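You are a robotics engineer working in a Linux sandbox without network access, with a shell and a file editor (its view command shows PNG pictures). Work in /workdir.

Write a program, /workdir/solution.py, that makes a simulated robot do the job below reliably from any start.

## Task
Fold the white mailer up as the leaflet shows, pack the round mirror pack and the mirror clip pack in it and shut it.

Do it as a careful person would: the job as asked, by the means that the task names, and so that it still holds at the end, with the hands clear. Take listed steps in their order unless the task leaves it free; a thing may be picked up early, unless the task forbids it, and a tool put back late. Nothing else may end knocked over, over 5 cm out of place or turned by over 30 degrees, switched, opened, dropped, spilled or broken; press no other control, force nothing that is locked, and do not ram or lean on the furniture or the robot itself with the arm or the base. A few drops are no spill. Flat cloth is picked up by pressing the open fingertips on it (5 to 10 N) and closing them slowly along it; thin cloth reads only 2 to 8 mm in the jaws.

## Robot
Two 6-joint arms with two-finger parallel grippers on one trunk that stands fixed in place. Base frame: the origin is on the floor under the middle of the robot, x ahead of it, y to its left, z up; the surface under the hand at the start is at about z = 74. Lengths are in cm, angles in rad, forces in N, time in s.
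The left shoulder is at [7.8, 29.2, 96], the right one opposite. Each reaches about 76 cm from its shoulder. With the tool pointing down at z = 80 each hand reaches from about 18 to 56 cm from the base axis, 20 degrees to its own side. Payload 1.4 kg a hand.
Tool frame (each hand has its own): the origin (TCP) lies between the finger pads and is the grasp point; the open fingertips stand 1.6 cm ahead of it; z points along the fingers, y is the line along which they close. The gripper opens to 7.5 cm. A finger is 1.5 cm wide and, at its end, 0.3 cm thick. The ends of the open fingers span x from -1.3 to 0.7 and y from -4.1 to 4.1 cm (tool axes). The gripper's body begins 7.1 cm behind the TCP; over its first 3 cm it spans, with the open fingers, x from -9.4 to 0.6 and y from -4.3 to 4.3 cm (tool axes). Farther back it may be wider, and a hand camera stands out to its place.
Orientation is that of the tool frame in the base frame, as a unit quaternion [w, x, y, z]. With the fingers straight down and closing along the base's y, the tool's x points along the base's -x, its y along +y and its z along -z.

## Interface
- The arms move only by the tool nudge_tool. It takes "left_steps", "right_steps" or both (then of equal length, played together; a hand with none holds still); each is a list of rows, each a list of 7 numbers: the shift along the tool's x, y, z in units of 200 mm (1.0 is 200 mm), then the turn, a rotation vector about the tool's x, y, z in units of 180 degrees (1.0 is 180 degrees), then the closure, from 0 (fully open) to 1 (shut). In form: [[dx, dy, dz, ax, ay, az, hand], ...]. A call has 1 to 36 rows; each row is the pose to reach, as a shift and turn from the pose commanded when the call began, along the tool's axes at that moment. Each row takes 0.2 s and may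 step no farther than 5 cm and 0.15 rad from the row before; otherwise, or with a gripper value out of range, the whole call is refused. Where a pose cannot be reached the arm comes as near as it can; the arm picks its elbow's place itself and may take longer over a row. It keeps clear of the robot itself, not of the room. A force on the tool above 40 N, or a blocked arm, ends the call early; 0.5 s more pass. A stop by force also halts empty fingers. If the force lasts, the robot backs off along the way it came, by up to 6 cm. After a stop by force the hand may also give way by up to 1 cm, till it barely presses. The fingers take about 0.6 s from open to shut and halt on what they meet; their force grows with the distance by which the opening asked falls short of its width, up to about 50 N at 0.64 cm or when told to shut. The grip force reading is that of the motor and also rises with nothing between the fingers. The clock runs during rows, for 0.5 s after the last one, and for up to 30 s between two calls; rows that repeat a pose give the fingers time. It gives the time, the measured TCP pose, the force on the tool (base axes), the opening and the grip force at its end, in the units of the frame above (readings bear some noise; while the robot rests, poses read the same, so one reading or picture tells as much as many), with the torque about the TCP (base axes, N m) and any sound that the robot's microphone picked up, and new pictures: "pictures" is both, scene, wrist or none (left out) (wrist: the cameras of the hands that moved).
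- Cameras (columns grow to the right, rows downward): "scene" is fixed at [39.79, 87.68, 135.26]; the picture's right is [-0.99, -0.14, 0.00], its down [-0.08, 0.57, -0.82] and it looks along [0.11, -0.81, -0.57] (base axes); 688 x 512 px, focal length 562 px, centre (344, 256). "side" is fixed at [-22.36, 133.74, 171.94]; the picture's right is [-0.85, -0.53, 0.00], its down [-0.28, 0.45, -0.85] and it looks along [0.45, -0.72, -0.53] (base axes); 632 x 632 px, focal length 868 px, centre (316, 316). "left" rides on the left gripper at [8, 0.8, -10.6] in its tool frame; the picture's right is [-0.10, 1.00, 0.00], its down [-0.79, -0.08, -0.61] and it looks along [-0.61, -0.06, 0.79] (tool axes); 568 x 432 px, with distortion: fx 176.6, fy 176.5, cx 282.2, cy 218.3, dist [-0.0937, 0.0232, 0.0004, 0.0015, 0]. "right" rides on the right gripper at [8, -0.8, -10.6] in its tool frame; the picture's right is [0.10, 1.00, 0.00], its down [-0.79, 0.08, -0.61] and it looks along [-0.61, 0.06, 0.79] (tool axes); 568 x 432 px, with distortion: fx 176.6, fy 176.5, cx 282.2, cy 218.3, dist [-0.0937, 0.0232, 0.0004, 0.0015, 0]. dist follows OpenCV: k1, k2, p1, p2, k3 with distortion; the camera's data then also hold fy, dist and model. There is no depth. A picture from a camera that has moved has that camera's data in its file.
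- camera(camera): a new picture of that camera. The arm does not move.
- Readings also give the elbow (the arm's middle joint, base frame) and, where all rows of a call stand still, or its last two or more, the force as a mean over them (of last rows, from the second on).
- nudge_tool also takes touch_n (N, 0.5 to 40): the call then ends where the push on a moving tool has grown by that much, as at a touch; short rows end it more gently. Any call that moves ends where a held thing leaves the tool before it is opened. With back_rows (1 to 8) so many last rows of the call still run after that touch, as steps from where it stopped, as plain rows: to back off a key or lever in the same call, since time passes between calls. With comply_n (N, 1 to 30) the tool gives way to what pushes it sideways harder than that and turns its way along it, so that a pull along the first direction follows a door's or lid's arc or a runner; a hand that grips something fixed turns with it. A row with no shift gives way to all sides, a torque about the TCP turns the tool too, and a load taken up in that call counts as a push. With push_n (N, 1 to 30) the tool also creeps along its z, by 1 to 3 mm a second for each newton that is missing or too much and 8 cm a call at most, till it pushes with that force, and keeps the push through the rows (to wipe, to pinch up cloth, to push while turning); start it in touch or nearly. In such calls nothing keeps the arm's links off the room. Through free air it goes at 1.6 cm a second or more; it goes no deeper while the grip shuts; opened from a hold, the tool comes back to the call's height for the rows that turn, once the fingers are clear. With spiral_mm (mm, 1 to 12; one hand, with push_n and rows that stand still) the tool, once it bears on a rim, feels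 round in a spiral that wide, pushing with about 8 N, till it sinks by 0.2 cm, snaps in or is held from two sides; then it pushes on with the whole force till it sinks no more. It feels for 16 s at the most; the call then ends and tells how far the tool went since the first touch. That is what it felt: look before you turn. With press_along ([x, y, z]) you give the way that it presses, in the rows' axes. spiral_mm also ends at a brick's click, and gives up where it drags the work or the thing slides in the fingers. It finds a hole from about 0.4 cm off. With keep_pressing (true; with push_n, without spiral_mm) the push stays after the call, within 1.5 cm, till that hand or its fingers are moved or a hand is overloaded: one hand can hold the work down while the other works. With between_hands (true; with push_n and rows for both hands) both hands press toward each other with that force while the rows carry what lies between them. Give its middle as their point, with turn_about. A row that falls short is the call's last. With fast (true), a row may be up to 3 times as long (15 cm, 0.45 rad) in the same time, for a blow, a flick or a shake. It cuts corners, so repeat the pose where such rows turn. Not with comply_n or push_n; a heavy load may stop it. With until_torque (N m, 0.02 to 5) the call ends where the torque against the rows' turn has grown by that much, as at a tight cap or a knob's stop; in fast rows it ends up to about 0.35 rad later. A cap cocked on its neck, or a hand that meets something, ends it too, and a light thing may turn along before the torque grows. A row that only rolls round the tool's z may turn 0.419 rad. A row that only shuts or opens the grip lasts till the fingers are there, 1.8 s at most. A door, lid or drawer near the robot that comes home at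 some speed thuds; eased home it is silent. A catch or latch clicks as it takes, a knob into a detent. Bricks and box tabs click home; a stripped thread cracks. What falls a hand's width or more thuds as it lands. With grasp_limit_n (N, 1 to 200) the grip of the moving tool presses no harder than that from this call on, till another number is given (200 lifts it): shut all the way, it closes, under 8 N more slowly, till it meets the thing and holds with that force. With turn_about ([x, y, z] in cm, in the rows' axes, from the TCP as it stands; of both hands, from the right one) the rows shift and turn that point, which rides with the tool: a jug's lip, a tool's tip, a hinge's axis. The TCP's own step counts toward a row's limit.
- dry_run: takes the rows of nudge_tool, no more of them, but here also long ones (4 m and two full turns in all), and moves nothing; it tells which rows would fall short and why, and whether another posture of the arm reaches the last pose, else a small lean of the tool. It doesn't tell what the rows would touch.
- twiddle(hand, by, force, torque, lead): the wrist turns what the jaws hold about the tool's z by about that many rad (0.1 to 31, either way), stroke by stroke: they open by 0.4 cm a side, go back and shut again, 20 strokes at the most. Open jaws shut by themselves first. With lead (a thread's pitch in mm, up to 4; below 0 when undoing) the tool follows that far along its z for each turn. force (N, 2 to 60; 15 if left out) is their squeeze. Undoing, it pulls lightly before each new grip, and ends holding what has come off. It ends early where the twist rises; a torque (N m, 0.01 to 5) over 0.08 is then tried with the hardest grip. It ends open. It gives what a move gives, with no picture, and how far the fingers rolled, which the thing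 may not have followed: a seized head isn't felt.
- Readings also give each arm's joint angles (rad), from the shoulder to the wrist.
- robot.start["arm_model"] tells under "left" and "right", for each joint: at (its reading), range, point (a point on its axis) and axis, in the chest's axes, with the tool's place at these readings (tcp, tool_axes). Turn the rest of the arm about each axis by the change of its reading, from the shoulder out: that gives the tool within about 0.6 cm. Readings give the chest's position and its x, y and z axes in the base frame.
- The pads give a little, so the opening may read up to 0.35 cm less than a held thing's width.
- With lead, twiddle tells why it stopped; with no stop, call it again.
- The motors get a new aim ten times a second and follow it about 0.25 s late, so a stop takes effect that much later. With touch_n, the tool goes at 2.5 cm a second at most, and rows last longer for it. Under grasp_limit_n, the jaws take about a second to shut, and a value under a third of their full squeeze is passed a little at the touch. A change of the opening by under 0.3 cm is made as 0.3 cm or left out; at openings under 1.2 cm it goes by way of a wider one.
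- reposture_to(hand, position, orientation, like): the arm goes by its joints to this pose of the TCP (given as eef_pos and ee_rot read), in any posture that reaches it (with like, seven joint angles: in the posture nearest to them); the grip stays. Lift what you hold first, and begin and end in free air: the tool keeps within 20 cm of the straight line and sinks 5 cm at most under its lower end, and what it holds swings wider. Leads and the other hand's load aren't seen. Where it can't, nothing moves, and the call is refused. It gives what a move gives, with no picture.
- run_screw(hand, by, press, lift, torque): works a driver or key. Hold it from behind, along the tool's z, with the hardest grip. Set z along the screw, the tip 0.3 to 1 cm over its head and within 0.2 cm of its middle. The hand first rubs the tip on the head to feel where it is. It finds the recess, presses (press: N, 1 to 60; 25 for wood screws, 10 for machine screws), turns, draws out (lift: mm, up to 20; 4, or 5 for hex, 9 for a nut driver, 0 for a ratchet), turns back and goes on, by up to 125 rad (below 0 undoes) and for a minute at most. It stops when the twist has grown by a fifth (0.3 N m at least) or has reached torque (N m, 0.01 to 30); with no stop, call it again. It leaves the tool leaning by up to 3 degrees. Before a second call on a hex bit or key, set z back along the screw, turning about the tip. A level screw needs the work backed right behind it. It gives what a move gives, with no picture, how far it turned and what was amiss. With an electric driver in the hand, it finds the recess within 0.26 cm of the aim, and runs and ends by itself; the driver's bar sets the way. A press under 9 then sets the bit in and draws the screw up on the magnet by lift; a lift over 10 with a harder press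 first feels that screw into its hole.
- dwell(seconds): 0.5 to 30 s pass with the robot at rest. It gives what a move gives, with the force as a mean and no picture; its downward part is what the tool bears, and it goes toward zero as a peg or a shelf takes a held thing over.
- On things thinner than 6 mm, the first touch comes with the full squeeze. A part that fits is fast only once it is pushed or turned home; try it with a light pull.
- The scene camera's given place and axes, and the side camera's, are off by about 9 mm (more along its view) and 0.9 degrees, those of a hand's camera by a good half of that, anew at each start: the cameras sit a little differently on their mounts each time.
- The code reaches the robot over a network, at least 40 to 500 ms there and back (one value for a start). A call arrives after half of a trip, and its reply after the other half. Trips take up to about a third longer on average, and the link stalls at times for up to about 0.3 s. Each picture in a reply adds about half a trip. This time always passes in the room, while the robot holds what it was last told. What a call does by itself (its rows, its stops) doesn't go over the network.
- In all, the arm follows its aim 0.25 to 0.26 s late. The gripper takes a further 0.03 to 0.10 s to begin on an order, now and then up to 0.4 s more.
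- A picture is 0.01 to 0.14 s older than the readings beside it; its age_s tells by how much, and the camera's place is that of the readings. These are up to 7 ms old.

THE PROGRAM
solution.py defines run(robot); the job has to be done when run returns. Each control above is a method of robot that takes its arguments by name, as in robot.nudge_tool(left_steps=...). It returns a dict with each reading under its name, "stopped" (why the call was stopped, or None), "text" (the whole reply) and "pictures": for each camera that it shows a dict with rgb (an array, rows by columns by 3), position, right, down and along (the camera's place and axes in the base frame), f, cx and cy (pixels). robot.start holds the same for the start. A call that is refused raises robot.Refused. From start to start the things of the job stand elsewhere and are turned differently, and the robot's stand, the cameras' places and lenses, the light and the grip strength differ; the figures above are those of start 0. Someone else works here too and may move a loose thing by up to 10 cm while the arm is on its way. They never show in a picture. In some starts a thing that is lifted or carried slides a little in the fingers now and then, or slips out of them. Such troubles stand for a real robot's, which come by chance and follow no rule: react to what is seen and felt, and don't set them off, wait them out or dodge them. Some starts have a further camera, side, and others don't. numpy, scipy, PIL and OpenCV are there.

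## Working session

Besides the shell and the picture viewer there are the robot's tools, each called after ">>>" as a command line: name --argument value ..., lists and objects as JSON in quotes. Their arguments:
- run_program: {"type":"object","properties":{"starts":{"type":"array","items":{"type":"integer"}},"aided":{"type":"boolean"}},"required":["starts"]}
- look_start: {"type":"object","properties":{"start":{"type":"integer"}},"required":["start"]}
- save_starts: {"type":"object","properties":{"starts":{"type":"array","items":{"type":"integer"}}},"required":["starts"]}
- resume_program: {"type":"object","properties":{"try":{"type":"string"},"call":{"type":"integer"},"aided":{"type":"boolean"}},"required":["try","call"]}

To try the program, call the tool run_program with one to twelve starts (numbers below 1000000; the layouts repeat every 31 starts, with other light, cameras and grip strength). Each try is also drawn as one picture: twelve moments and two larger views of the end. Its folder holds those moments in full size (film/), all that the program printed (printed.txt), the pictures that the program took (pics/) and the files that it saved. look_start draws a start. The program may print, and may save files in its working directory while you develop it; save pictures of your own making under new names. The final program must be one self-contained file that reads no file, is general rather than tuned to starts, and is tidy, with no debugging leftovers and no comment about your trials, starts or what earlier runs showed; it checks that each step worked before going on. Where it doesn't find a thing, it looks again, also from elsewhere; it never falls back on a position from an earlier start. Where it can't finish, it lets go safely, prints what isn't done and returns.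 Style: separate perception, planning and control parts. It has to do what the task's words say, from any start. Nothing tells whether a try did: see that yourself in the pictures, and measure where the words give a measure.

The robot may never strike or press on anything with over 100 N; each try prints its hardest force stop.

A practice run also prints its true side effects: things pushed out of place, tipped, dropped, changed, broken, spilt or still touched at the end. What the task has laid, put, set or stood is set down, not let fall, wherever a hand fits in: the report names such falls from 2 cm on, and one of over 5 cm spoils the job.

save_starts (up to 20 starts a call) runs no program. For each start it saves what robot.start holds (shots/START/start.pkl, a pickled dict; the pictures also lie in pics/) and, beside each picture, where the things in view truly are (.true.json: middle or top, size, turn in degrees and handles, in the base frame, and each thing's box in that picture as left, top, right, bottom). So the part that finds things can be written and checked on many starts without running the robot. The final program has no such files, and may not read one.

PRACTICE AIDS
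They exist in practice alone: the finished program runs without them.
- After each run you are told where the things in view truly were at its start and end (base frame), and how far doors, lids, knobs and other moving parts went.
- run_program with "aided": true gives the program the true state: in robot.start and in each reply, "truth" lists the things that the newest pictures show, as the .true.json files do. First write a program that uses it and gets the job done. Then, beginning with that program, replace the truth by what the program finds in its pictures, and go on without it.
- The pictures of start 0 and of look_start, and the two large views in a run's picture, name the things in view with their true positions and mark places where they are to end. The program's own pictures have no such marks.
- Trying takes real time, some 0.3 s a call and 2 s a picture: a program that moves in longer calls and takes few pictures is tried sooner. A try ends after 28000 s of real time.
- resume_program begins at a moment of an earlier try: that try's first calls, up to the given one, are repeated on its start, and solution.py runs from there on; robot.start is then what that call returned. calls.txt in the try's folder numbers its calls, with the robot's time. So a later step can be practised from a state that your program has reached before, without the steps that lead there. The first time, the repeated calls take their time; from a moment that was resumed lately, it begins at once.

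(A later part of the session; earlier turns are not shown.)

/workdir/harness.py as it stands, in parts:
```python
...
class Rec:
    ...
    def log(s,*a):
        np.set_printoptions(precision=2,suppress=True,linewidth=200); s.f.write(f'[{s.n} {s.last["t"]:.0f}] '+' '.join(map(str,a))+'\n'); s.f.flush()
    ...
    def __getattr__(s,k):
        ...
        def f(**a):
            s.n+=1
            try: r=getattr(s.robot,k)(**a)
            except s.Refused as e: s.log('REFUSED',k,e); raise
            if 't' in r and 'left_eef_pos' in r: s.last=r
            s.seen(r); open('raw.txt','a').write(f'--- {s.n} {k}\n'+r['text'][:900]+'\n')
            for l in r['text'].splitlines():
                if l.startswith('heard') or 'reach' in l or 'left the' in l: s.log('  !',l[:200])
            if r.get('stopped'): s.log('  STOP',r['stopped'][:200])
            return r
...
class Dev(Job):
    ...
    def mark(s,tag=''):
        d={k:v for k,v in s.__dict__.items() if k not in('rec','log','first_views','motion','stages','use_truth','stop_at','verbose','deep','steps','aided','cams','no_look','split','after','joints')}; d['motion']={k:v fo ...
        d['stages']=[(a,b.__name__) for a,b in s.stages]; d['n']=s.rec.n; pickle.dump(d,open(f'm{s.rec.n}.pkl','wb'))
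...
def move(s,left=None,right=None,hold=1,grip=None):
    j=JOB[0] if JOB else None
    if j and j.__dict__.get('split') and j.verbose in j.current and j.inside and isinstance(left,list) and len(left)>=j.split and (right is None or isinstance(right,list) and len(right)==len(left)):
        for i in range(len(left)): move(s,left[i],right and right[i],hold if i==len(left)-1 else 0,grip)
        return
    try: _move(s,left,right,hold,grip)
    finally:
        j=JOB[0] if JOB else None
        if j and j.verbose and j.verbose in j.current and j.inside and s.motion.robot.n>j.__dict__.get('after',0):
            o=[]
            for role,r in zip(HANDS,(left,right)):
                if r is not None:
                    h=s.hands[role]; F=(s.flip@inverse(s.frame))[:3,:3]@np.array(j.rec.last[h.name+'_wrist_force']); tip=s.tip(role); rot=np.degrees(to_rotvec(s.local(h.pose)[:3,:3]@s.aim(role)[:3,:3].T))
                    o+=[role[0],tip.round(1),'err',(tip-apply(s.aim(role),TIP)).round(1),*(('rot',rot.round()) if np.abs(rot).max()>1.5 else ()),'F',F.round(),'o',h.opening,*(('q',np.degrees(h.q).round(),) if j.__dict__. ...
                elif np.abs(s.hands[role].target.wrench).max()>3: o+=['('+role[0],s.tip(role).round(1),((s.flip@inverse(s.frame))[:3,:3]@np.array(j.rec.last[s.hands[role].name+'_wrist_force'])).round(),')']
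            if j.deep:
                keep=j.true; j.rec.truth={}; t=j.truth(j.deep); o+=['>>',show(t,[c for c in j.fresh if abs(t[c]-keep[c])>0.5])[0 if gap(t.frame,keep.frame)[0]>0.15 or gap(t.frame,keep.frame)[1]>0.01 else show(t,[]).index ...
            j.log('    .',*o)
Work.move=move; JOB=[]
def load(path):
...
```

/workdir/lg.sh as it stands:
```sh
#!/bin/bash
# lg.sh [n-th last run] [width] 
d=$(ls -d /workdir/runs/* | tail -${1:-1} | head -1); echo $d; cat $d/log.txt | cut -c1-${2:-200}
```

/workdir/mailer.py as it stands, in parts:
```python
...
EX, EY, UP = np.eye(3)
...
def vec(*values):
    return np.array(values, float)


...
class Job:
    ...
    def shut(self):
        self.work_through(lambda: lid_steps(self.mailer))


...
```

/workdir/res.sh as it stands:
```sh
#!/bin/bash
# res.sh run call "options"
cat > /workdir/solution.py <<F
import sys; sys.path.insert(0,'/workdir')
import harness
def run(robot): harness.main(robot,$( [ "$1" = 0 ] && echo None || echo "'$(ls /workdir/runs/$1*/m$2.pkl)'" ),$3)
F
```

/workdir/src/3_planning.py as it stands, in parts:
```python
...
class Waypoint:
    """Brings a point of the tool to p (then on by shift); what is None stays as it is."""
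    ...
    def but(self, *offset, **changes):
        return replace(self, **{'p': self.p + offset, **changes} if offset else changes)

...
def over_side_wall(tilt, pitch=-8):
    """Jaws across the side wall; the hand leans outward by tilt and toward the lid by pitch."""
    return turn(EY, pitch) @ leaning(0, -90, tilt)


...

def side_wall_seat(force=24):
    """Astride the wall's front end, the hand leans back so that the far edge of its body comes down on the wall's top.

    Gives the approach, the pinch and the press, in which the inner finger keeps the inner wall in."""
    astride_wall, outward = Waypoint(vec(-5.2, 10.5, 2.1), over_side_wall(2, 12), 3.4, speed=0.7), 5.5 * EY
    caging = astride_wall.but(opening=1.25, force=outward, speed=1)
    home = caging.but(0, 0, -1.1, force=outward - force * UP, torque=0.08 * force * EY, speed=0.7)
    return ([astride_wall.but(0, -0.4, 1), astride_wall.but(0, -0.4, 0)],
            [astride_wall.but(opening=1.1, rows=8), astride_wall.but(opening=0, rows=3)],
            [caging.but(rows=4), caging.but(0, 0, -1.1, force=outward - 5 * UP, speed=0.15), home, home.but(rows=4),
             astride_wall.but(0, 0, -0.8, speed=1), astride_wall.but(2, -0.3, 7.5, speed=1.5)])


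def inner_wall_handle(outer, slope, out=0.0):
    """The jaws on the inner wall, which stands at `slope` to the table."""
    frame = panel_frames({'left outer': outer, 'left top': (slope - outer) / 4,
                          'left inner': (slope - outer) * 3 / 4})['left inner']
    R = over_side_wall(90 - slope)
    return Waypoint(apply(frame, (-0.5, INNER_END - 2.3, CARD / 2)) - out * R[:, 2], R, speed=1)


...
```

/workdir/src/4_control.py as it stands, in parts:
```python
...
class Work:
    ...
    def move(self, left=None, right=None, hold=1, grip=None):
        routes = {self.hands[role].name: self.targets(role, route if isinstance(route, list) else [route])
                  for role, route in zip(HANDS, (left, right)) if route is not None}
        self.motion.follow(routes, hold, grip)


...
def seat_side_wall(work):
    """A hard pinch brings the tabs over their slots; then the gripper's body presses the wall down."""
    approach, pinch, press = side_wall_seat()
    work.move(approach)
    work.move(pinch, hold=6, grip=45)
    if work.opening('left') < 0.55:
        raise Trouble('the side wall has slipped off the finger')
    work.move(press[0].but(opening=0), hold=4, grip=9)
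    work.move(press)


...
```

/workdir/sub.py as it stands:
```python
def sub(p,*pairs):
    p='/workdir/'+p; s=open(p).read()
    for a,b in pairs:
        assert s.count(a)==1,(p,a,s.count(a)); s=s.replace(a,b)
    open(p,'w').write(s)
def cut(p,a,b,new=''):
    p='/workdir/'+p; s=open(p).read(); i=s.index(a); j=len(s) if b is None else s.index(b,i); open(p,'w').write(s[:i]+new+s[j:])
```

>>> resume_program --try "125_start0" --call 304 --aided true

```text
start 0: the program ran to its end; ended at 937 s after 44 calls; force stops 0; side effects: none; picture: runs/127_start0/film.png
truly, at the start (base frame, cm): white mailer middle [41.4, 7.1, 74.1], turned -116.0 degrees; round mirror pack middle [49.8, 44.1, 75.0], turned -132.0 degrees; white mailer inside top [41.8, 7.0, 74.3], turned -116.0 degrees; mirror clip pack middle [52.3, -24.6, 75.0], turned 171.0 degrees; white mailer right wall top middle [33.5, -8.9, 74.1], turned to 0.0 degrees (shut 90.0, open 0.0); white mailer right inner wall middle [31.9, -12.2, 74.1], turned to 0.0 degrees (shut 90.0, open 0.0); white mailer right outer wall middle [35.1, -5.6, 74.1], turned to 0.0 degrees (shut 90.0, open 0.0); white mailer right front ear middle [26.6, -0.6, 74.1], turned to -0.0 degrees (shut 90.0, open 0.0); white mailer right back ear middle [44.3, -9.3, 74.1], turned to 0.0 degrees (shut 90.0, open 0.0); white mailer front wall middle [32.5, 11.6, 74.1], turned to 0.0 degrees (shut 90.0, open 0.0); white mailer left front ear middle [38.5, 23.6, 74.1], turned to -0.0 degrees (shut 90.0, open 0.0); white mailer back wall middle [50.4, 2.7, 74.1], turned to -0.0 degrees (shut 90.0, open 0.0); white mailer right lid wing middle [53.9, -12.7, 74.1], turned to 0.0 degrees (shut 90.0, open 0.0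); white mailer left outer wall middle [47.7, 19.9, 74.1], turned to 0.0 degrees (shut 90.0, open 0.0); white mailer left wall top middle [49.3, 23.2, 74.1], turned to 0.0 degrees (shut 90.0, open 0.0); white mailer lid middle [59.2, -1.7, 74.1], turned to 0.0 degrees (shut 90.0, open 0.0)
truly, at the end (base frame, cm): white mailer middle [40.8, 0.3, 74.1], turned -89.0 degrees; round mirror pack middle [41.7, 43.8, 75.0], turned -109.0 degrees; white mailer inside top [41.2, 0.3, 74.3], turned -89.0 degrees; mirror clip pack middle [37.2, -42.9, 75.0], turned -158.0 degrees; white mailer left wall top middle [40.6, 10.8, 80.9], turned to 88.8 degrees (shut 90.0, open 0.0); white mailer left front ear middle [36.9, 10.7, 77.5], turned to 89.6 degrees (shut 90.0, open 0.0); white mailer left inner wall middle [40.6, 10.4, 77.6], turned to 90.6 degrees (shut 90.0, open 0.0); white mailer left outer wall middle [40.6, 11.1, 77.5], turned to 89.6 degrees (shut 90.0, open 0.0); white mailer right front ear middle [37.2, -10.6, 77.5], turned to 82.9 degrees (shut 90.0, open 0.0); white mailer left back ear middle [44.4, 10.9, 77.5], turned to 89.6 degrees (shut 90.0, open 0.0); white mailer front wall middle [34.0, 0.2, 77.5], turned to 88.2 degrees (shut 90.0, open 0.0); white mailer right back ear middle [44.8, -10.6, 77.5], turned to 82.1 degrees (shut 90.0, open 0.0); white mailer left lid wing middle [50.5, 12.5, 86.8], turned to 17.4 degrees (shut 90.0, open 0.0); white mailer back wall middle [47.6, 0.4, 77.5], turned to 87.7 degrees (shut 90.0, open 0.0); white mailer right outer wall middle [41.0, -13.9, 74.2], turned to 0.0 degrees (shut 90.0, open 0.0); white mailer lid middle [51.3, 0.5, 86.3], turned to -30.8 degrees (shut 90.0, open 0.0)
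truly, parts that move: white mailer right wall top turns from 90 (shut) to 0 (open) degrees: 0 at the start, 0 to 0.2 on the way, 0.1 at the end; white mailer right inner wall turns from 90 (shut) to 0 (open) degrees: 0 at the start, -0.1 to 0 on the way, -0.1 at the end; white mailer right outer wall turns from 90 (shut) to 0 (open) degrees: 0 at the start, 0 to 0 on the way, 0 at the end; white mailer right front ear turns from 90 (shut) to 0 (open) degrees: -0 at the start, -0 to 82.9 on the way, 82.9 at the end; white mailer right back ear turns from 90 (shut) to 0 (open) degrees: 0 at the start, 0 to 82.2 on the way, 82.1 at the end; white mailer front wall turns from 90 (shut) to 0 (open) degrees: 0 at the start, 0 to 89.5 on the way, 88.2 at the end; white mailer left front ear turns from 90 (shut) to 0 (open) degrees: -0 at the start, -0 to 90 on the way, 89.6 at the end; white mailer back wall turns from 90 (shut) to 0 (open) degrees: -0 at the start, -0 to 87.7 on the way, 87.7 at the end
```

```bash
cd /workdir && ./lg.sh 1 200 | sed 's/(r \[[^)]*)//'
```

```text
/workdir/runs/127_start0
[304 864] == closing the left wall 
[307 871]     . r [-3.5 -5.1  0.3] err [-0.3 -0.1  0.3] F [ 1.  1. 19.] o 0.0 >>  
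[310 876]     . l [-4.8 21.7  2.3] err [ 0.2 -0.1  0. ] F [1. 1. 3.] o 4.0  >>  
[313 884]     . l [-5.2  9.6  6.3] err [ 0.1 -0.7  0.1] rot [-2. -0. -0.] F [-6.  3.  4.] o 6.16  >>  f=88 b=84 lfe=90 lbe=90 lo=90 lt=44 li=36
[314 890]   ! stopped in row 16 (left hand): the held thing left the tool; the commanded pose is now the measured one
[314 890]   STOP stopped in row 16 (left hand): the held thing left the tool; the commanded pose is now the measured one
[317 891]     . l [-5.3  9.8  3.4] err [-0.3 -0.1  0.9] F [-0.  1.  0.] o 2.27  >>  b=85 lt=92 li=67
[321 903]     . l [-5.2  9.5  2.2] err [-0.  -0.6  0.1] F [-1.  1.  2.] o 3.39  >>  lo=89 li=62
[324 908]     . l [-5.  10.5  2.4] err [0.2 0.  0.3] F [ 7. -5. -0.] o 0.9  >>  f=88 lo=90 lt=72 li=108
[327 912]     . l [-5.1 10.8  2.3] err [0.1 0.3 0.2] F [-1. -5.  4.] o 0.87  >>  
[330 914]     . l [-5.1 11.   2.3] err [0.1 0.5 0.2] F [ 0. -5.  3.] o 1.34  >>  lt=75 li=105
[331 919]   ! heard: click, click
[333 919]     . l [-5.  11.   1.2] err [0.2 0.5 0.2] F [ 0. -5.  9.] o 1.34  >>  b=87 lt=81 li=100
[336 923]     . l [-5.5 11.2  0.6] err [-0.3  0.7 -0.4] F [-2. -4. 26.] o 1.34  >>  lt=89 li=91
[339 925]     . l [-5.5 11.3  0.6] err [-0.3  0.8 -0.4] F [-2. -4. 26.] o 1.34  >>  
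[342 929]     . l [-4.8 10.6  1.3] err [ 0.4  0.1 -0. ] F [ 2. -1. -2.] o 3.36  >>  li=90
[345 932]     . l [-3.2 10.   9.7] err [ 0.  -0.2  0.1] F [ 1. -1. -3.] o 3.36  >>  l=-31
[348 936]     . r [-3.2 -4.6 10. ] err [0.  0.4 0. ] F [-1. -1. -3.] o 0.0 >>  
[348 936] END
```

```bash
cd /workdir && python - <<'E'
from sub import sub,cut
cut('src/3_planning.py','def side_wall_seat','def inner_wall_handle','''def side_wall_seat(force=24):
    """Astride the wall's front end, the hand leans back so that the far edge of its body comes down on the wall's top.

    Gives the approach, the pinch and the press, which begins with the jaws still shut."""
    start = Waypoint(vec(-5.2, 10.5, 2), over_side_wall(2, 12), 3.4, speed=0.7)
    home = start.but(0, 0, -1, opening=0, force=-force * UP, torque=0.08 * force * EY)
    eased = home.but(opening=1.3, force=home.force + 5 * EY, rows=4)
    return ([start.but(0, -0.4, 1), start.but(0, -0.4, 0)],
            [start.but(opening=1.1, rows=8), start.but(opening=0, rows=3)],
            [start.but(opening=0, rows=4), home.but(rows=14), home.but(rows=3), eased, eased,
             start.but(0, 0, -0.7, speed=1), start.but(2, -0.3, 7.5, speed=1.5)])


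''')
sub('src/4_control.py',("""    work.move(press[0].but(opening=0), hold=4, grip=9)
    work.move(press)
""","""    work.move(press, grip=9)
"""))
sub('harness.py',("            j.log('    .',*o)\n","            j.log('    .',*o); j.mark()\n"))
E
./build.sh
```

```text
(no output)
```

>>> resume_program --try "125_start0" --call 304 --aided true

```text
start 0: the program ran to its end; ended at 935 s after 43 calls; force stops 0; side effects: none; picture: runs/128_start0/film.png
truly, at the start (base frame, cm): white mailer middle [41.4, 7.1, 74.1], turned -116.0 degrees; round mirror pack middle [49.8, 44.1, 75.0], turned -132.0 degrees; white mailer inside top [41.8, 7.0, 74.3], turned -116.0 degrees; mirror clip pack middle [52.3, -24.6, 75.0], turned 171.0 degrees; white mailer right wall top middle [33.5, -8.9, 74.1], turned to 0.0 degrees (shut 90.0, open 0.0); white mailer right inner wall middle [31.9, -12.2, 74.1], turned to 0.0 degrees (shut 90.0, open 0.0); white mailer right outer wall middle [35.1, -5.6, 74.1], turned to 0.0 degrees (shut 90.0, open 0.0); white mailer right front ear middle [26.6, -0.6, 74.1], turned to -0.0 degrees (shut 90.0, open 0.0); white mailer right back ear middle [44.3, -9.3, 74.1], turned to 0.0 degrees (shut 90.0, open 0.0); white mailer front wall middle [32.5, 11.6, 74.1], turned to 0.0 degrees (shut 90.0, open 0.0); white mailer left front ear middle [38.5, 23.6, 74.1], turned to -0.0 degrees (shut 90.0, open 0.0); white mailer back wall middle [50.4, 2.7, 74.1], turned to -0.0 degrees (shut 90.0, open 0.0); white mailer right lid wing middle [53.9, -12.7, 74.1], turned to 0.0 degrees (shut 90.0, open 0.0); white mailer left outer wall middle [47.7, 19.9, 74.1], turned to 0.0 degrees (shut 90.0, open 0.0);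 white mailer left wall top middle [49.3, 23.2, 74.1], turned to 0.0 degrees (shut 90.0, open 0.0); white mailer lid middle [59.2, -1.7, 74.1], turned to 0.0 degrees (shut 90.0, open 0.0)
truly, at the end (base frame, cm): white mailer middle [40.8, 0.2, 74.1], turned -89.0 degrees; round mirror pack middle [41.7, 43.8, 75.0], turned -109.0 degrees; white mailer inside top [41.2, 0.2, 74.3], turned -89.0 degrees; mirror clip pack middle [37.2, -42.9, 75.0], turned -158.0 degrees; white mailer left wall top middle [40.6, 10.8, 80.9], turned to 88.8 degrees (shut 90.0, open 0.0); white mailer left front ear middle [36.9, 10.7, 77.5], turned to 89.6 degrees (shut 90.0, open 0.0); white mailer left inner wall middle [40.6, 10.4, 77.6], turned to 90.6 degrees (shut 90.0, open 0.0); white mailer left outer wall middle [40.6, 11.1, 77.5], turned to 89.6 degrees (shut 90.0, open 0.0); white mailer right front ear middle [37.2, -10.7, 77.5], turned to 82.9 degrees (shut 90.0, open 0.0); white mailer left back ear middle [44.4, 10.8, 77.5], turned to 89.6 degrees (shut 90.0, open 0.0); white mailer front wall middle [34.0, 0.1, 77.5], turned to 88.2 degrees (shut 90.0, open 0.0); white mailer right back ear middle [44.8, -10.6, 77.5], turned to 82.1 degrees (shut 90.0, open 0.0); white mailer left lid wing middle [50.5, 12.5, 86.8], turned to 17.4 degrees (shut 90.0, open 0.0); white mailer back wall middle [47.6, 0.3, 77.5], turned to 87.7 degrees (shut 90.0, open 0.0); white mailer right outer wall middle [41.0, -14.0, 74.2], turned to 0.0 degrees (shut 90.0, open 0.0); white mailer lid middle [51.2, 0.4, 86.3], turned to -30.4 degrees (shut 90.0, open 0.0)
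truly, parts that move: white mailer right wall top turns from 90 (shut) to 0 (open) degrees: 0 at the start, 0 to 0.2 on the way, 0.1 at the end; white mailer right inner wall turns from 90 (shut) to 0 (open) degrees: 0 at the start, -0.1 to 0 on the way, -0.1 at the end; white mailer right outer wall turns from 90 (shut) to 0 (open) degrees: 0 at the start, 0 to 0 on the way, 0 at the end; white mailer right front ear turns from 90 (shut) to 0 (open) degrees: -0 at the start, -0 to 82.9 on the way, 82.9 at the end; white mailer right back ear turns from 90 (shut) to 0 (open) degrees: 0 at the start, 0 to 82.2 on the way, 82.1 at the end; white mailer front wall turns from 90 (shut) to 0 (open) degrees: 0 at the start, 0 to 89.5 on the way, 88.2 at the end; white mailer left front ear turns from 90 (shut) to 0 (open) degrees: -0 at the start, -0 to 90 on the way, 89.6 at the end; white mailer back wall turns from 90 (shut) to 0 (open) degrees: -0 at the start, -0 to 87.7 on the way, 87.7 at the end
```

```bash
cd /workdir && ./lg.sh 1 200 | sed 's/(r \[[^)]*)//' | tail -16
```

```text
[307 871]     . r [-3.5 -5.1  0.3] err [-0.3 -0.1  0.3] F [ 1.  1. 19.] o 0.0 >>  
[310 876]     . l [-4.8 21.7  2.3] err [ 0.2 -0.1  0. ] F [1. 1. 3.] o 4.0  >>  
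[313 884]     . l [-5.2  9.5  6.2] err [ 0.1 -0.7  0.1] rot [-2. -0. -0.] F [-6.  3.  4.] o 6.19  >>  f=88 b=84 lfe=90 lbe=90 lo=90 lt=44 li=36
[316 889]     . l [-5.3  9.7  3.3] err [-0.2 -0.2  0.7] F [-4.  5.  6.] o 2.21  >>  b=85 lt=92 li=69
[320 901]     . l [-5.2  9.5  2.2] err [ 0.  -0.6  0.2] F [ 1. -1.  5.] o 3.44  >>  lo=89 li=62
[323 907]     . l [-5.  10.6  2.3] err [0.2 0.1 0.3] F [ 4. -3. -1.] o 0.87  >>  lo=90 lt=72 li=108
[326 910]     . l [-5.  10.6  2.3] err [0.2 0.1 0.3] F [ 5. -4. -0.] o 0.92  >>  
[327 914]   ! heard: click, click
[329 914]     . l [-5.6 10.7  0.9] err [-0.4  0.2 -0.1] F [-2. -0. 28.] o 0.95  >>  b=87 lt=87 li=94
[332 917]     . l [-5.6 10.7  0.9] err [-0.4  0.2 -0.1] F [-2.  0. 27.] o 0.95  >>  
[335 920]     . l [-5.8 11.3  0.7] err [-0.6  0.8 -0.3] rot [1. 2. 0.] F [-3. -2. 25.] o 1.48  >>  lt=89 li=91
[338 922]     . l [-5.8 11.2  0.7] err [-0.6  0.7 -0.3] rot [1. 2. 0.] F [-3. -4. 25.] o 1.23  >>  
[341 927]     . l [-5.4 10.9  1.6] err [-0.2  0.4  0.3] F [ 1.  0. -3.] o 3.47  >>  li=91
[344 930]     . l [-3.2 10.2  9.7] err [-0.  -0.   0.2] F [-1.  0. -3.] o 3.47  >>  l=-30
[347 934]     . r [-3.1 -4.5 10.3] err [0.1 0.5 0.3] F [-1. -0. -3.] o 0.0 >>  
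[347 934] END
```

```bash
cd /workdir && python - <<'E'
from sub import sub,cut
sub('src/3_planning.py',("torque=0.08 * force * EY)\n    eased = home.but(opening=1.3, force=home.force + 5 * EY, rows=4)","torque=0.07 * force * EY)"),
("home.but(rows=3), eased, eased,","home.but(rows=3), home.but(opening=1.4, rows=5),"))
sub('harness.py',("; open('raw.txt','a').write(f'--- {s.n} {k}\\n'+r['text'][:900]+'\\n')",""))
E
./build.sh; ./res.sh 0 0 ""
```

```text
(no output)
```

>>> run_program --starts '[1,7,10,18,20,21]' --aided true

```text
start 1: the program ran to its end; ended at 1572 s after 582 calls; force stops 5, the hardest at 40 N; side effects: none; picture: runs/129_start1/film.png
truly, at the start (base frame, cm): white mailer middle [41.9, 0.4, 74.1], turned -102.0 degrees; round mirror pack middle [47.3, 37.3, 75.0], turned 138.0 degrees; white mailer inside top [42.3, 0.3, 74.3], turned -102.0 degrees; mirror clip pack middle [47.7, -33.3, 75.0], turned -54.0 degrees; white mailer right front ear middle [29.4, -10.8, 74.1], turned to -0.0 degrees (shut 90.0, open 0.0); white mailer left front ear middle [35.0, 15.6, 74.1], turned to -0.0 degrees (shut 90.0, open 0.0); white mailer right outer wall middle [38.9, -13.5, 74.1], turned to 0.0 degrees (shut 90.0, open 0.0); white mailer right wall top middle [38.1, -17.1, 74.1], turned to 0.0 degrees (shut 90.0, open 0.0); white mailer left wall top middle [45.6, 17.9, 74.1], turned to 0.0 degrees (shut 90.0, open 0.0); white mailer left outer wall middle [44.8, 14.3, 74.1], turned to 0.0 degrees (shut 90.0, open 0.0); white mailer right inner wall middle [37.4, -20.7, 74.1], turned to 0.0 degrees (shut 90.0, open 0.0); white mailer left inner wall middle [46.3, 21.4, 74.1], turned to 0.0 degrees (shut 90.0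, open 0.0); white mailer front wall middle [32.1, 2.4, 74.1], turned to 0.0 degrees (shut 90.0, open 0.0); white mailer right back ear middle [48.7, -14.9, 74.1], turned to 0.0 degrees (shut 90.0, open 0.0); white mailer left back ear middle [54.3, 11.5, 74.1], turned to 0.0 degrees (shut 90.0, open 0.0); white mailer back wall middle [51.7, -1.7, 74.1], turned to -0.0 degrees (shut 90.0, open 0.0)
truly, at the end (base frame, cm): white mailer front wall middle [39.0, -10.1, 77.5], turned to 89.2 degrees (shut 90.0, open 0.0); white mailer tuck flap middle [39.0, -9.8, 77.4], turned to 88.7 degrees (shut 90.0, open 0.0); white mailer back wall middle [39.4, 3.1, 77.5], turned to 91.1 degrees (shut 90.0, open 0.0); white mailer left front ear middle [28.6, -6.8, 77.4], turned to 89.6 degrees (shut 90.0, open 0.0); white mailer left wall top middle [28.7, -3.1, 80.9], turned to 85.6 degrees (shut 90.0, open 0.0); white mailer lid middle [39.2, -3.4, 80.6], turned to 90.9 degrees (shut 90.0, open 0.0); white mailer left lid wing middle [30.0, -3.2, 78.1], turned to 102.0 degrees (shut 90.0, open 0.0); white mailer left inner wall middle [29.0, -3.1, 77.6], turned to 93.8 degrees (shut 90.0, open 0.0); white mailer left outer wall middle [28.3, -3.1, 77.5], turned to 89.6 degrees (shut 90.0, open 0.0); white mailer right wall top middle [49.7, -3.8, 80.9], turned to 89.5 degrees (shut 90.0, open 0.0); white mailer right inner wall middle [49.3, -3.8, 77.6], turned to 89.9 degrees (shut 90.0, open 0.0); white mailer right outer wall middle [50.0, -3.8, 77.5], turned to 89.6 degrees (shut 90.0, open 0.0)
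truly, parts that move: white mailer right front ear turns from 90 (shut) to 0 (open) degrees: -0 at the start, -70 to 135.7 on the way, 89.6 at the end; white mailer left front ear turns from 90 (shut) to 0 (open) degrees: -0 at the start, -70 to 139.1 on the way, 89.6 at the end; white mailer right outer wall turns from 90 (shut) to 0 (open) degrees: 0 at the start, -0.1 to 90.4 on the way, 89.6 at the end; white mailer right wall top turns from 90 (shut) to 0 (open) degrees: 0 at the start, -1.3 to 99.6 on the way, 89.5 at the end; white mailer left wall top turns from 90 (shut) to 0 (open) degrees: 0 at the start, -0.8 to 99.4 on the way, 85.6 at the end; white mailer left outer wall turns from 90 (shut) to 0 (open) degrees: 0 at the start, -0.1 to 90.4 on the way, 89.6 at the end; white mailer right inner wall turns from 90 (shut) to 0 (open) degrees: 0 at the start, -0.1 to 109.4 on the way, 89.9 at the end; white mailer left inner wall turns from 90 (shut) to 0 (open) degrees: 0 at the start, 0 to 109.3 on the way, 93.8 at the end
Trouble with closing the left wall: stopped in row 26 (left hand): the force on the tool passed its limit at 40 N (the readings are from after the stop)
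Trouble with closing the left wall: stopped in row 26 (left hand): the force on the tool passed its limit at 40 N (the readings are from after the stop)
Trouble with closing the right wall: stopped in row 26 (right hand): the force on the tool passed its limit at 40 N (the readings are from after the stop)
Trouble with closing the right wall: stopped in row 26 (right hand): the force on the tool passed its limit at 40 N (the readings are from after the stop)
Trouble with closing the right wall: stopped in row 26 (right hand): the force on the tool passed its limit at 40 N (the readings are from after the stop)
The mailer is folded, packed and shut.

start 7: the program ran to its end; ended at 1389 s after 519 calls; force stops 2, the hardest at 40 N; side effects: none; picture: runs/129_start7/film.png
truly, at the start (base frame, cm): white mailer middle [29.2, 18.0, 74.1], turned -105.0 degrees; round mirror pack middle [32.4, 49.8, 75.0], turned 67.0 degrees; white mailer inside top [29.6, 17.9, 74.3], turned -105.0 degrees; mirror clip pack middle [39.0, -17.5, 75.0], turned -149.0 degrees; white mailer right wall top middle [24.6, 0.7, 74.1], turned to 0.0 degrees (shut 90.0, open 0.0); white mailer right outer wall middle [25.5, 4.2, 74.1], turned to 0.0 degrees (shut 90.0, open 0.0); white mailer left inner wall middle [34.9, 38.7, 74.1], turned to 0.0 degrees (shut 90.0, open 0.0); white mailer right inner wall middle [23.6, -2.8, 74.1], turned to 0.0 degrees (shut 90.0, open 0.0); white mailer left wall top middle [33.9, 35.2, 74.1], turned to 0.0 degrees (shut 90.0, open 0.0); white mailer right back ear middle [35.3, 2.4, 74.1], turned to 0.0 degrees (shut 90.0, open 0.0); white mailer left outer wall middle [32.9, 31.7, 74.1], turned to 0.0 degrees (shut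 90.0, open 0.0); white mailer right front ear middle [16.2, 7.5, 74.1], turned to -0.0 degrees (shut 90.0, open 0.0); white mailer left front ear middle [23.2, 33.6, 74.1], turned to -0.0 degrees (shut 90.0, open 0.0); white mailer left back ear middle [42.3, 28.4, 74.1], turned to 0.0 degrees (shut 90.0, open 0.0); white mailer back wall middle [38.9, 15.3, 74.1], turned to -0.0 degrees (shut 90.0, open 0.0); white mailer right lid wing middle [45.3, 1.0, 74.1], turned to 0.0 degrees (shut 90.0, open 0.0)
truly, at the end (base frame, cm): white mailer back wall middle [39.0, 3.5, 77.5], turned to 91.1 degrees (shut 90.0, open 0.0); white mailer front wall middle [38.4, -9.7, 77.5], turned to 89.3 degrees (shut 90.0, open 0.0); white mailer tuck flap middle [38.5, -9.4, 77.4], turned to 88.7 degrees (shut 90.0, open 0.0); white mailer left front ear middle [28.1, -6.3, 77.4], turned to 89.6 degrees (shut 90.0, open 0.0); white mailer left wall top middle [28.2, -2.6, 80.9], turned to 89.3 degrees (shut 90.0, open 0.0); white mailer lid middle [38.7, -3.0, 80.6], turned to 91.0 degrees (shut 90.0, open 0.0); white mailer left lid wing middle [29.4, -2.7, 78.1], turned to 99.4 degrees (shut 90.0, open 0.0); white mailer left inner wall middle [28.6, -2.6, 77.6], turned to 90.1 degrees (shut 90.0, open 0.0); white mailer left outer wall middle [27.9, -2.6, 77.5], turned to 89.6 degrees (shut 90.0, open 0.0); white mailer right wall top middle [49.2, -3.4, 80.9], turned to 89.5 degrees (shut 90.0, open 0.0); white mailer right lid wing middle [48.0, -3.4, 78.1], turned to 100.1 degrees (shut 90.0, open 0.0); white mailer right inner wall middle [48.8, -3.4, 77.6], turned to 89.9 degrees (shut 90.0, open 0.0); white mailer right outer wall middle [49.5, -3.4, 77.5], turned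 to 89.6 degrees (shut 90.0, open 0.0)
truly, parts that move: white mailer right wall top turns from 90 (shut) to 0 (open) degrees: 0 at the start, -1.4 to 99.5 on the way, 89.5 at the end; white mailer right outer wall turns from 90 (shut) to 0 (open) degrees: 0 at the start, -0.2 to 90.4 on the way, 89.6 at the end; white mailer left inner wall turns from 90 (shut) to 0 (open) degrees: 0 at the start, -0.1 to 109.5 on the way, 90.1 at the end; white mailer right inner wall turns from 90 (shut) to 0 (open) degrees: 0 at the start, -0.1 to 108 on the way, 89.9 at the end; white mailer left wall top turns from 90 (shut) to 0 (open) degrees: 0 at the start, -0.8 to 99.4 on the way, 89.3 at the end; white mailer right back ear turns from 90 (shut) to 0 (open) degrees: 0 at the start, -71.2 to 143.3 on the way, 89.6 at the end; white mailer left outer wall turns from 90 (shut) to 0 (open) degrees: 0 at the start, -0.1 to 90.4 on the way, 89.6 at the end; white mailer right front ear turns from 90 (shut) to 0 (open) degrees: -0 at the start, -71.6 to 140 on the way, 89.6 at the end
Trouble with raising the front wall: stopped in row 17 (right hand): the force on the tool passed its limit at 40 N (the readings are from after the stop)
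Trouble with closing the left wall: stopped in row 26 (left hand): the force on the tool passed its limit at 40 N (the readings are from after the stop)
The mailer is folded, packed and shut.

start 10: the program ran to its end; ended at 1604 s after 533 calls; force stops 0; side effects: none; picture: runs/129_start10/film.png
truly, at the start (base frame, cm): white mailer middle [29.5, 0.5, 74.1], turned -61.0 degrees; round mirror pack middle [32.5, 42.8, 75.0], turned 121.0 degrees; white mailer inside top [29.9, 0.7, 74.3], turned -61.0 degrees; mirror clip pack middle [29.1, -28.2, 75.0], turned 127.0 degrees; white mailer left back ear middle [31.6, 17.1, 74.1], turned to 0.0 degrees (shut 90.0, open 0.0); white mailer front wall middle [20.8, -4.4, 74.1], turned to 0.0 degrees (shut 90.0, open 0.0); white mailer right front ear middle [27.4, -16.1, 74.1], turned to -0.0 degrees (shut 90.0, open 0.0); white mailer left outer wall middle [22.6, 12.9, 74.1], turned to 0.0 degrees (shut 90.0, open 0.0); white mailer left wall top middle [20.8, 16.1, 74.1], turned to 0.0 degrees (shut 90.0, open 0.0); white mailer right outer wall middle [36.4, -11.9, 74.1], turned to 0.0 degrees (shut 90.0, open 0.0); white mailer left inner wall middle [19.1, 19.3, 74.1], turned to 0.0 degrees (shut 90.0, open 0.0); white mailer left lid wing middle [41.0, 20.8, 74.1], turned to 0.0 degrees (shut 90.0, open 0.0); white mailer right wall top middle [38.2, -15.2, 74.1], turned to 0.0 degrees (shut 90.0, open 0.0); white mailer back wall middle [38.3, 5.3, 74.1], turned to -0.0 degrees (shut 90.0, open 0.0); white mailer right inner wall middle [40.0, -18.3, 74.1], turned to 0.0 degrees (shut 90.0, open 0.0); white mailer left front ear middle [14.3, 7.5, 74.1], turned to -0.0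 degrees (shut 90.0, open 0.0)
truly, at the end (base frame, cm): white mailer middle [40.3, -3.7, 74.1], turned -2.0 degrees; white mailer front wall middle [40.1, -10.4, 77.5], turned to 89.2 degrees (shut 90.0, open 0.0); white mailer tuck flap middle [40.1, -10.1, 77.4], turned to 88.7 degrees (shut 90.0, open 0.0); white mailer back wall middle [40.5, 2.9, 77.5], turned to 91.1 degrees (shut 90.0, open 0.0); white mailer left front ear middle [29.7, -7.1, 77.4], turned to 89.6 degrees (shut 90.0, open 0.0); white mailer left back ear middle [29.9, 0.2, 77.3], turned to 89.6 degrees (shut 90.0, open 0.0); white mailer left wall top middle [29.8, -3.4, 80.9], turned to 88.1 degrees (shut 90.0, open 0.0); white mailer lid middle [40.3, -3.7, 80.6], turned to 90.9 degrees (shut 90.0, open 0.0); white mailer left lid wing middle [31.0, -3.4, 78.1], turned to 98.9 degrees (shut 90.0, open 0.0); white mailer left outer wall middle [29.5, -3.4, 77.5], turned to 89.6 degrees (shut 90.0, open 0.0); white mailer right wall top middle [50.8, -4.0, 80.9], turned to 88.6 degrees (shut 90.0, open 0.0); white mailer right inner wall middle [50.4, -4.0, 77.6], turned to 90.8 degrees (shut 90.0, open 0.0); white mailer right outer wall middle [51.1, -4.0, 77.5], turned to 89.6 degrees (shut 90.0, open 0.0)
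truly, parts that move: white mailer left back ear turns from 90 (shut) to 0 (open) degrees: 0 at the start, -74.5 to 142.9 on the way, 89.6 at the end; white mailer front wall turns from 90 (shut) to 0 (open) degrees: 0 at the start, 0 to 158.6 on the way, 89.2 at the end; white mailer right front ear turns from 90 (shut) to 0 (open) degrees: -0 at the start, -70.2 to 131.6 on the way, 89.6 at the end; white mailer left outer wall turns from 90 (shut) to 0 (open) degrees: 0 at the start, -0.1 to 90.4 on the way, 89.6 at the end; white mailer left wall top turns from 90 (shut) to 0 (open) degrees: 0 at the start, -1 to 99.3 on the way, 88.1 at the end; white mailer right outer wall turns from 90 (shut) to 0 (open) degrees: 0 at the start, -0.1 to 90.4 on the way, 89.6 at the end; white mailer left inner wall turns from 90 (shut) to 0 (open) degrees: 0 at the start, -0.1 to 109.6 on the way, 91.2 at the end; white mailer left lid wing turns from 90 (shut) to 0 (open) degrees: 0 at the start, 0 to 165.6 on the way, 98.9 at the end
The mailer is folded, packed and shut.

start 18: the program ran to its end; ended at 1555 s after 527 calls; force stops 1, the hardest at 40 N; side effects: none; picture: runs/129_start18/film.png
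truly, at the start (base frame, cm): white mailer middle [32.0, 18.3, 74.1], turned -117.0 degrees; round mirror pack middle [40.3, 47.7, 75.0], turned 113.0 degrees; white mailer inside top [32.4, 18.1, 74.3], turned -117.0 degrees; mirror clip pack middle [36.0, -16.9, 75.0], turned 120.0 degrees; white mailer right wall top middle [23.8, 2.4, 74.1], turned to 0.0 degrees (shut 90.0, open 0.0); white mailer right outer wall middle [25.5, 5.6, 74.1], turned to 0.0 degrees (shut 90.0, open 0.0); white mailer right inner wall middle [22.2, -0.9, 74.1], turned to 0.0 degrees (shut 90.0, open 0.0); white mailer right back ear middle [34.6, 1.8, 74.1], turned to 0.0 degrees (shut 90.0, open 0.0); white mailer right front ear middle [17.1, 10.8, 74.1], turned to -0.0 degrees (shut 90.0, open 0.0); white mailer right lid wing middle [44.2, -1.7, 74.1], turned to 0.0 degrees (shut 90.0, open 0.0); white mailer left front ear middle [29.4, 34.8, 74.1], turned to -0.0 degrees (shut 90.0, open 0.0); white mailer back wall middle [40.9, 13.7, 74.1], turned to -0.0 degrees (shut 90.0, open 0.0); white mailer front wall middle [23.2, 22.8, 74.1], turned to 0.0 degrees (shut 90.0, open 0.0); white mailer left outer wall middle [38.5, 30.9, 74.1], turned to 0.0 degrees (shut 90.0, open 0.0); white mailer left wall top middle [40.2, 34.2, 74.1], turned to 0.0 degrees (shut 90.0, open 0.0); white mailer left inner wall middle [41.9, 37.4, 74.1], turned to 0.0 degrees (shut 90.0, open 0.0)
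truly, at the end (base frame, cm): white mailer front wall middle [39.6, -10.2, 77.5], turned to 89.2 degrees (shut 90.0, open 0.0); white mailer tuck flap middle [39.6, -9.9, 77.4], turned to 88.7 degrees (shut 90.0, open 0.0); white mailer back wall middle [39.6, 3.0, 77.5], turned to 91.1 degrees (shut 90.0, open 0.0); white mailer left front ear middle [29.1, -7.3, 77.4], turned to 89.6 degrees (shut 90.0, open 0.0); white mailer left wall top middle [29.1, -3.6, 80.9], turned to 88.2 degrees (shut 90.0, open 0.0); white mailer left back ear middle [29.1, 0.0, 77.3], turned to 89.6 degrees (shut 90.0, open 0.0); white mailer lid middle [39.6, -3.5, 80.6], turned to 90.9 degrees (shut 90.0, open 0.0); white mailer left lid wing middle [30.3, -3.6, 78.1], turned to 98.0 degrees (shut 90.0, open 0.0); white mailer left outer wall middle [28.8, -3.6, 77.5], turned to 89.6 degrees (shut 90.0, open 0.0); white mailer right wall top middle [50.1, -3.5, 80.8], turned to 91.2 degrees (shut 90.0, open 0.0); white mailer right inner wall middle [49.7, -3.5, 77.5], turned to 88.2 degrees (shut 90.0, open 0.0); white mailer right outer wall middle [50.5, -3.5, 77.5], turned to 89.6 degrees (shut 90.0, open 0.0)
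truly, parts that move: white mailer right wall top turns from 90 (shut) to 0 (open) degrees: 0 at the start, -1.4 to 99.6 on the way, 91.2 at the end; white mailer right outer wall turns from 90 (shut) to 0 (open) degrees: 0 at the start, -0.1 to 90.4 on the way, 89.6 at the end; white mailer right inner wall turns from 90 (shut) to 0 (open) degrees: 0 at the start, -0.1 to 106.4 on the way, 88.2 at the end; white mailer right back ear turns from 90 (shut) to 0 (open) degrees: 0 at the start, -71.7 to 138.5 on the way, 89.6 at the end; white mailer right front ear turns from 90 (shut) to 0 (open) degrees: -0 at the start, -71.5 to 136.7 on the way, 89.6 at the end; white mailer right lid wing turns from 90 (shut) to 0 (open) degrees: 0 at the start, -1.5 to 167.1 on the way, 99.7 at the end; white mailer left front ear turns from 90 (shut) to 0 (open) degrees: -0 at the start, -71.5 to 141.9 on the way, 89.6 at the end; white mailer back wall turns from 90 (shut) to 0 (open) degrees: -0 at the start, -0.2 to 159.1 on the way, 91.1 at the end
Trouble with closing the right wall: stopped in row 26 (right hand): the force on the tool passed its limit at 40 N (the readings are from after the stop)
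The mailer is folded, packed and shut.

start 20: the program ran to its end; ended at 1623 s after 528 calls; force stops 2, the hardest at 45 N; side effects: none; picture: runs/129_start20/film.png
truly, at the start (base frame, cm): white mailer middle [39.7, 22.3, 74.1], turned -55.0 degrees; round mirror pack middle [35.0, 51.2, 75.0], turned -180.0 degrees; white mailer inside top [40.0, 22.6, 74.3], turned -55.0 degrees; mirror clip pack middle [43.4, -19.6, 75.0], turned -35.0 degrees; white mailer left outer wall middle [31.4, 33.9, 74.1], turned to 0.0 degrees (shut 90.0, open 0.0); white mailer left wall top middle [29.3, 36.9, 74.1], turned to 0.0 degrees (shut 90.0, open 0.0); white mailer left inner wall middle [27.2, 39.9, 74.1], turned to 0.0 degrees (shut 90.0, open 0.0); white mailer left front ear middle [23.8, 27.6, 74.1], turned to -0.0 degrees (shut 90.0, open 0.0); white mailer left back ear middle [39.9, 39.0, 74.1], turned to 0.0 degrees (shut 90.0, open 0.0); white mailer front wall middle [31.5, 16.5, 74.1], turned to 0.0 degrees (shut 90.0, open 0.0); white mailer back wall middle [47.8, 28.1, 74.1], turned to -0.0 degrees (shut 90.0, open 0.0); white mailer left lid wing middle [48.9, 43.9, 74.1], turned to 0.0 degrees (shut 90.0, open 0.0); white mailer lid middle [55.8, 33.8, 74.1], turned to 0.0 degrees (shut 90.0, open 0.0); white mailer right outer wall middle [47.9, 10.7, 74.1], turned to 0.0 degrees (shut 90.0, open 0.0); white mailer right front ear middle [39.4, 5.6, 74.1], turned to -0.0 degrees (shut 90.0, open 0.0); white mailer right back ear middle [55.5, 17.0, 74.1], turned to 0.0 degrees (shut 90.0, open 0.0)
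truly, at the end (base frame, cm): white mailer front wall middle [37.3, -10.8, 77.5], turned to 89.3 degrees (shut 90.0, open 0.0); white mailer tuck flap middle [37.3, -10.5, 77.4], turned to 88.7 degrees (shut 90.0, open 0.0); white mailer back wall middle [37.7, 2.5, 77.5], turned to 91.1 degrees (shut 90.0, open 0.0); white mailer left front ear middle [26.9, -7.4, 77.4], turned to 89.6 degrees (shut 90.0, open 0.0); white mailer left wall top middle [27.0, -3.8, 80.9], turned to 86.0 degrees (shut 90.0, open 0.0); white mailer left back ear middle [27.1, -0.2, 77.3], turned to 89.6 degrees (shut 90.0, open 0.0); white mailer lid middle [37.5, -4.1, 80.6], turned to 91.0 degrees (shut 90.0, open 0.0); white mailer left lid wing middle [28.2, -3.8, 78.1], turned to 99.6 degrees (shut 90.0, open 0.0); white mailer left inner wall middle [27.4, -3.8, 77.6], turned to 93.4 degrees (shut 90.0, open 0.0); white mailer left outer wall middle [26.7, -3.8, 77.5], turned to 89.6 degrees (shut 90.0, open 0.0); white mailer right wall top middle [48.0, -4.5, 80.9], turned to 87.9 degrees (shut 90.0, open 0.0); white mailer right inner wall middle [47.6, -4.5, 77.6], turned to 91.5 degrees (shut 90.0, open 0.0); white mailer right outer wall middle [48.4, -4.5, 77.5], turned to 89.6 degrees (shut 90.0, open 0.0)
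truly, parts that move: white mailer left outer wall turns from 90 (shut) to 0 (open) degrees: 0 at the start, -0.1 to 90.5 on the way, 89.6 at the end; white mailer left wall top turns from 90 (shut) to 0 (open) degrees: 0 at the start, -1.2 to 88.4 on the way, 86 at the end; white mailer left inner wall turns from 90 (shut) to 0 (open) degrees: 0 at the start, -0.1 to 110.7 on the way, 93.4 at the end; white mailer left front ear turns from 90 (shut) to 0 (open) degrees: -0 at the start, -66 to 140.5 on the way, 89.6 at the end; white mailer left back ear turns from 90 (shut) to 0 (open) degrees: 0 at the start, -62.3 to 138.6 on the way, 89.6 at the end; white mailer front wall turns from 90 (shut) to 0 (open) degrees: 0 at the start, 0 to 157.3 on the way, 89.3 at the end; white mailer back wall turns from 90 (shut) to 0 (open) degrees: -0 at the start, -0.2 to 156.2 on the way, 91.1 at the end; white mailer left lid wing turns from 90 (shut) to 0 (open) degrees: 0 at the start, 0 to 166.8 on the way, 99.6 at the end
Trouble with closing the right wall: stopped in row 26 (right hand): the force on the tool passed its limit at 45 N (the readings are from after the stop)
Trouble with closing the right wall: stopped in row 20 (right hand): the force on the tool passed its limit at 40 N (the readings are from after the stop)
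The mailer is folded, packed and shut.

start 21: the program ran to its end; ended at 1305 s after 491 calls; force stops 0; side effects: none; picture: runs/129_start21/film.png
truly, at the start (base frame, cm): white mailer middle [39.9, 0.7, 74.1], turned -54.0 degrees; round mirror pack middle [47.2, 42.7, 75.0], turned 45.0 degrees; white mailer inside top [40.2, 1.0, 74.3], turned -54.0 degrees; mirror clip pack middle [39.9, -26.3, 75.0], turned 87.0 degrees; white mailer left back ear middle [40.0, 17.5, 74.1], turned to 0.0 degrees (shut 90.0, open 0.0); white mailer left wall top middle [29.4, 15.2, 74.1], turned to 0.0 degrees (shut 90.0, open 0.0); white mailer left inner wall middle [27.3, 18.2, 74.1], turned to 0.0 degrees (shut 90.0, open 0.0); white mailer left outer wall middle [31.6, 12.2, 74.1], turned to 0.0 degrees (shut 90.0, open 0.0); white mailer left lid wing middle [48.9, 22.4, 74.1], turned to 0.0 degrees (shut 90.0, open 0.0); white mailer back wall middle [48.0, 6.6, 74.1], turned to -0.0 degrees (shut 90.0, open 0.0); white mailer left front ear middle [24.0, 5.9, 74.1], turned to -0.0 degrees (shut 90.0, open 0.0); white mailer lid middle [56.0, 12.4, 74.1], turned to 0.0 degrees (shut 90.0, open 0.0); white mailer tuck flap middle [63.6, 18.0, 74.1], turned to -0.0 degrees (shut 90.0, open 0.0); white mailer front wall middle [31.8, -5.1, 74.1], turned to 0.0 degrees (shut 90.0, open 0.0); white mailer right back ear middle [55.8, -4.4, 74.1], turned to 0.0 degrees (shut 90.0, open 0.0); white mailer right lid wing middle [63.2, 2.6, 74.1], turned to 0.0 degrees (shut 90.0, open 0.0)
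truly, at the end (base frame, cm): white mailer front wall middle [37.9, -10.3, 77.5], turned to 89.3 degrees (shut 90.0, open 0.0); white mailer tuck flap middle [37.9, -10.0, 77.4], turned to 88.6 degrees (shut 90.0, open 0.0); white mailer back wall middle [38.5, 3.0, 77.5], turned to 91.0 degrees (shut 90.0, open 0.0); white mailer left front ear middle [27.5, -6.8, 77.4], turned to 89.6 degrees (shut 90.0, open 0.0); white mailer left wall top middle [27.7, -3.1, 80.9], turned to 88.7 degrees (shut 90.0, open 0.0); white mailer lid middle [38.2, -3.6, 80.6], turned to 91.0 degrees (shut 90.0, open 0.0); white mailer left lid wing middle [28.9, -3.2, 78.1], turned to 98.7 degrees (shut 90.0, open 0.0); white mailer left inner wall middle [28.0, -3.1, 77.6], turned to 90.7 degrees (shut 90.0, open 0.0); white mailer left outer wall middle [27.3, -3.1, 77.5], turned to 89.6 degrees (shut 90.0, open 0.0); white mailer right wall top middle [48.7, -4.1, 80.9], turned to 90.2 degrees (shut 90.0, open 0.0); white mailer right lid wing middle [47.4, -4.0, 78.1], turned to 100.2 degrees (shut 90.0, open 0.0); white mailer right inner wall middle [48.3, -4.1, 77.5], turned to 89.2 degrees (shut 90.0, open 0.0); white mailer right outer wall middle [49.0, -4.1, 77.5], turned to 89.6 degrees (shut 90.0, open 0.0)
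truly, parts that move: white mailer left back ear turns from 90 (shut) to 0 (open) degrees: 0 at the start, -72.8 to 141.2 on the way, 89.6 at the end; white mailer left wall top turns from 90 (shut) to 0 (open) degrees: 0 at the start, -1.1 to 99.3 on the way, 88.7 at the end; white mailer left inner wall turns from 90 (shut) to 0 (open) degrees: 0 at the start, 0 to 106.6 on the way, 90.7 at the end; white mailer left outer wall turns from 90 (shut) to 0 (open) degrees: 0 at the start, -0.1 to 90.5 on the way, 89.6 at the end; white mailer left lid wing turns from 90 (shut) to 0 (open) degrees: 0 at the start, 0 to 167.1 on the way, 98.7 at the end; white mailer back wall turns from 90 (shut) to 0 (open) degrees: -0 at the start, -0.1 to 159.5 on the way, 91 at the end; white mailer left front ear turns from 90 (shut) to 0 (open) degrees: -0 at the start, -70.6 to 140.2 on the way, 89.6 at the end; white mailer lid turns from 90 (shut) to 0 (open) degrees: 0 at the start, -55.8 to 91 on the way, 91 at the end
The mailer is folded, packed and shut.
```

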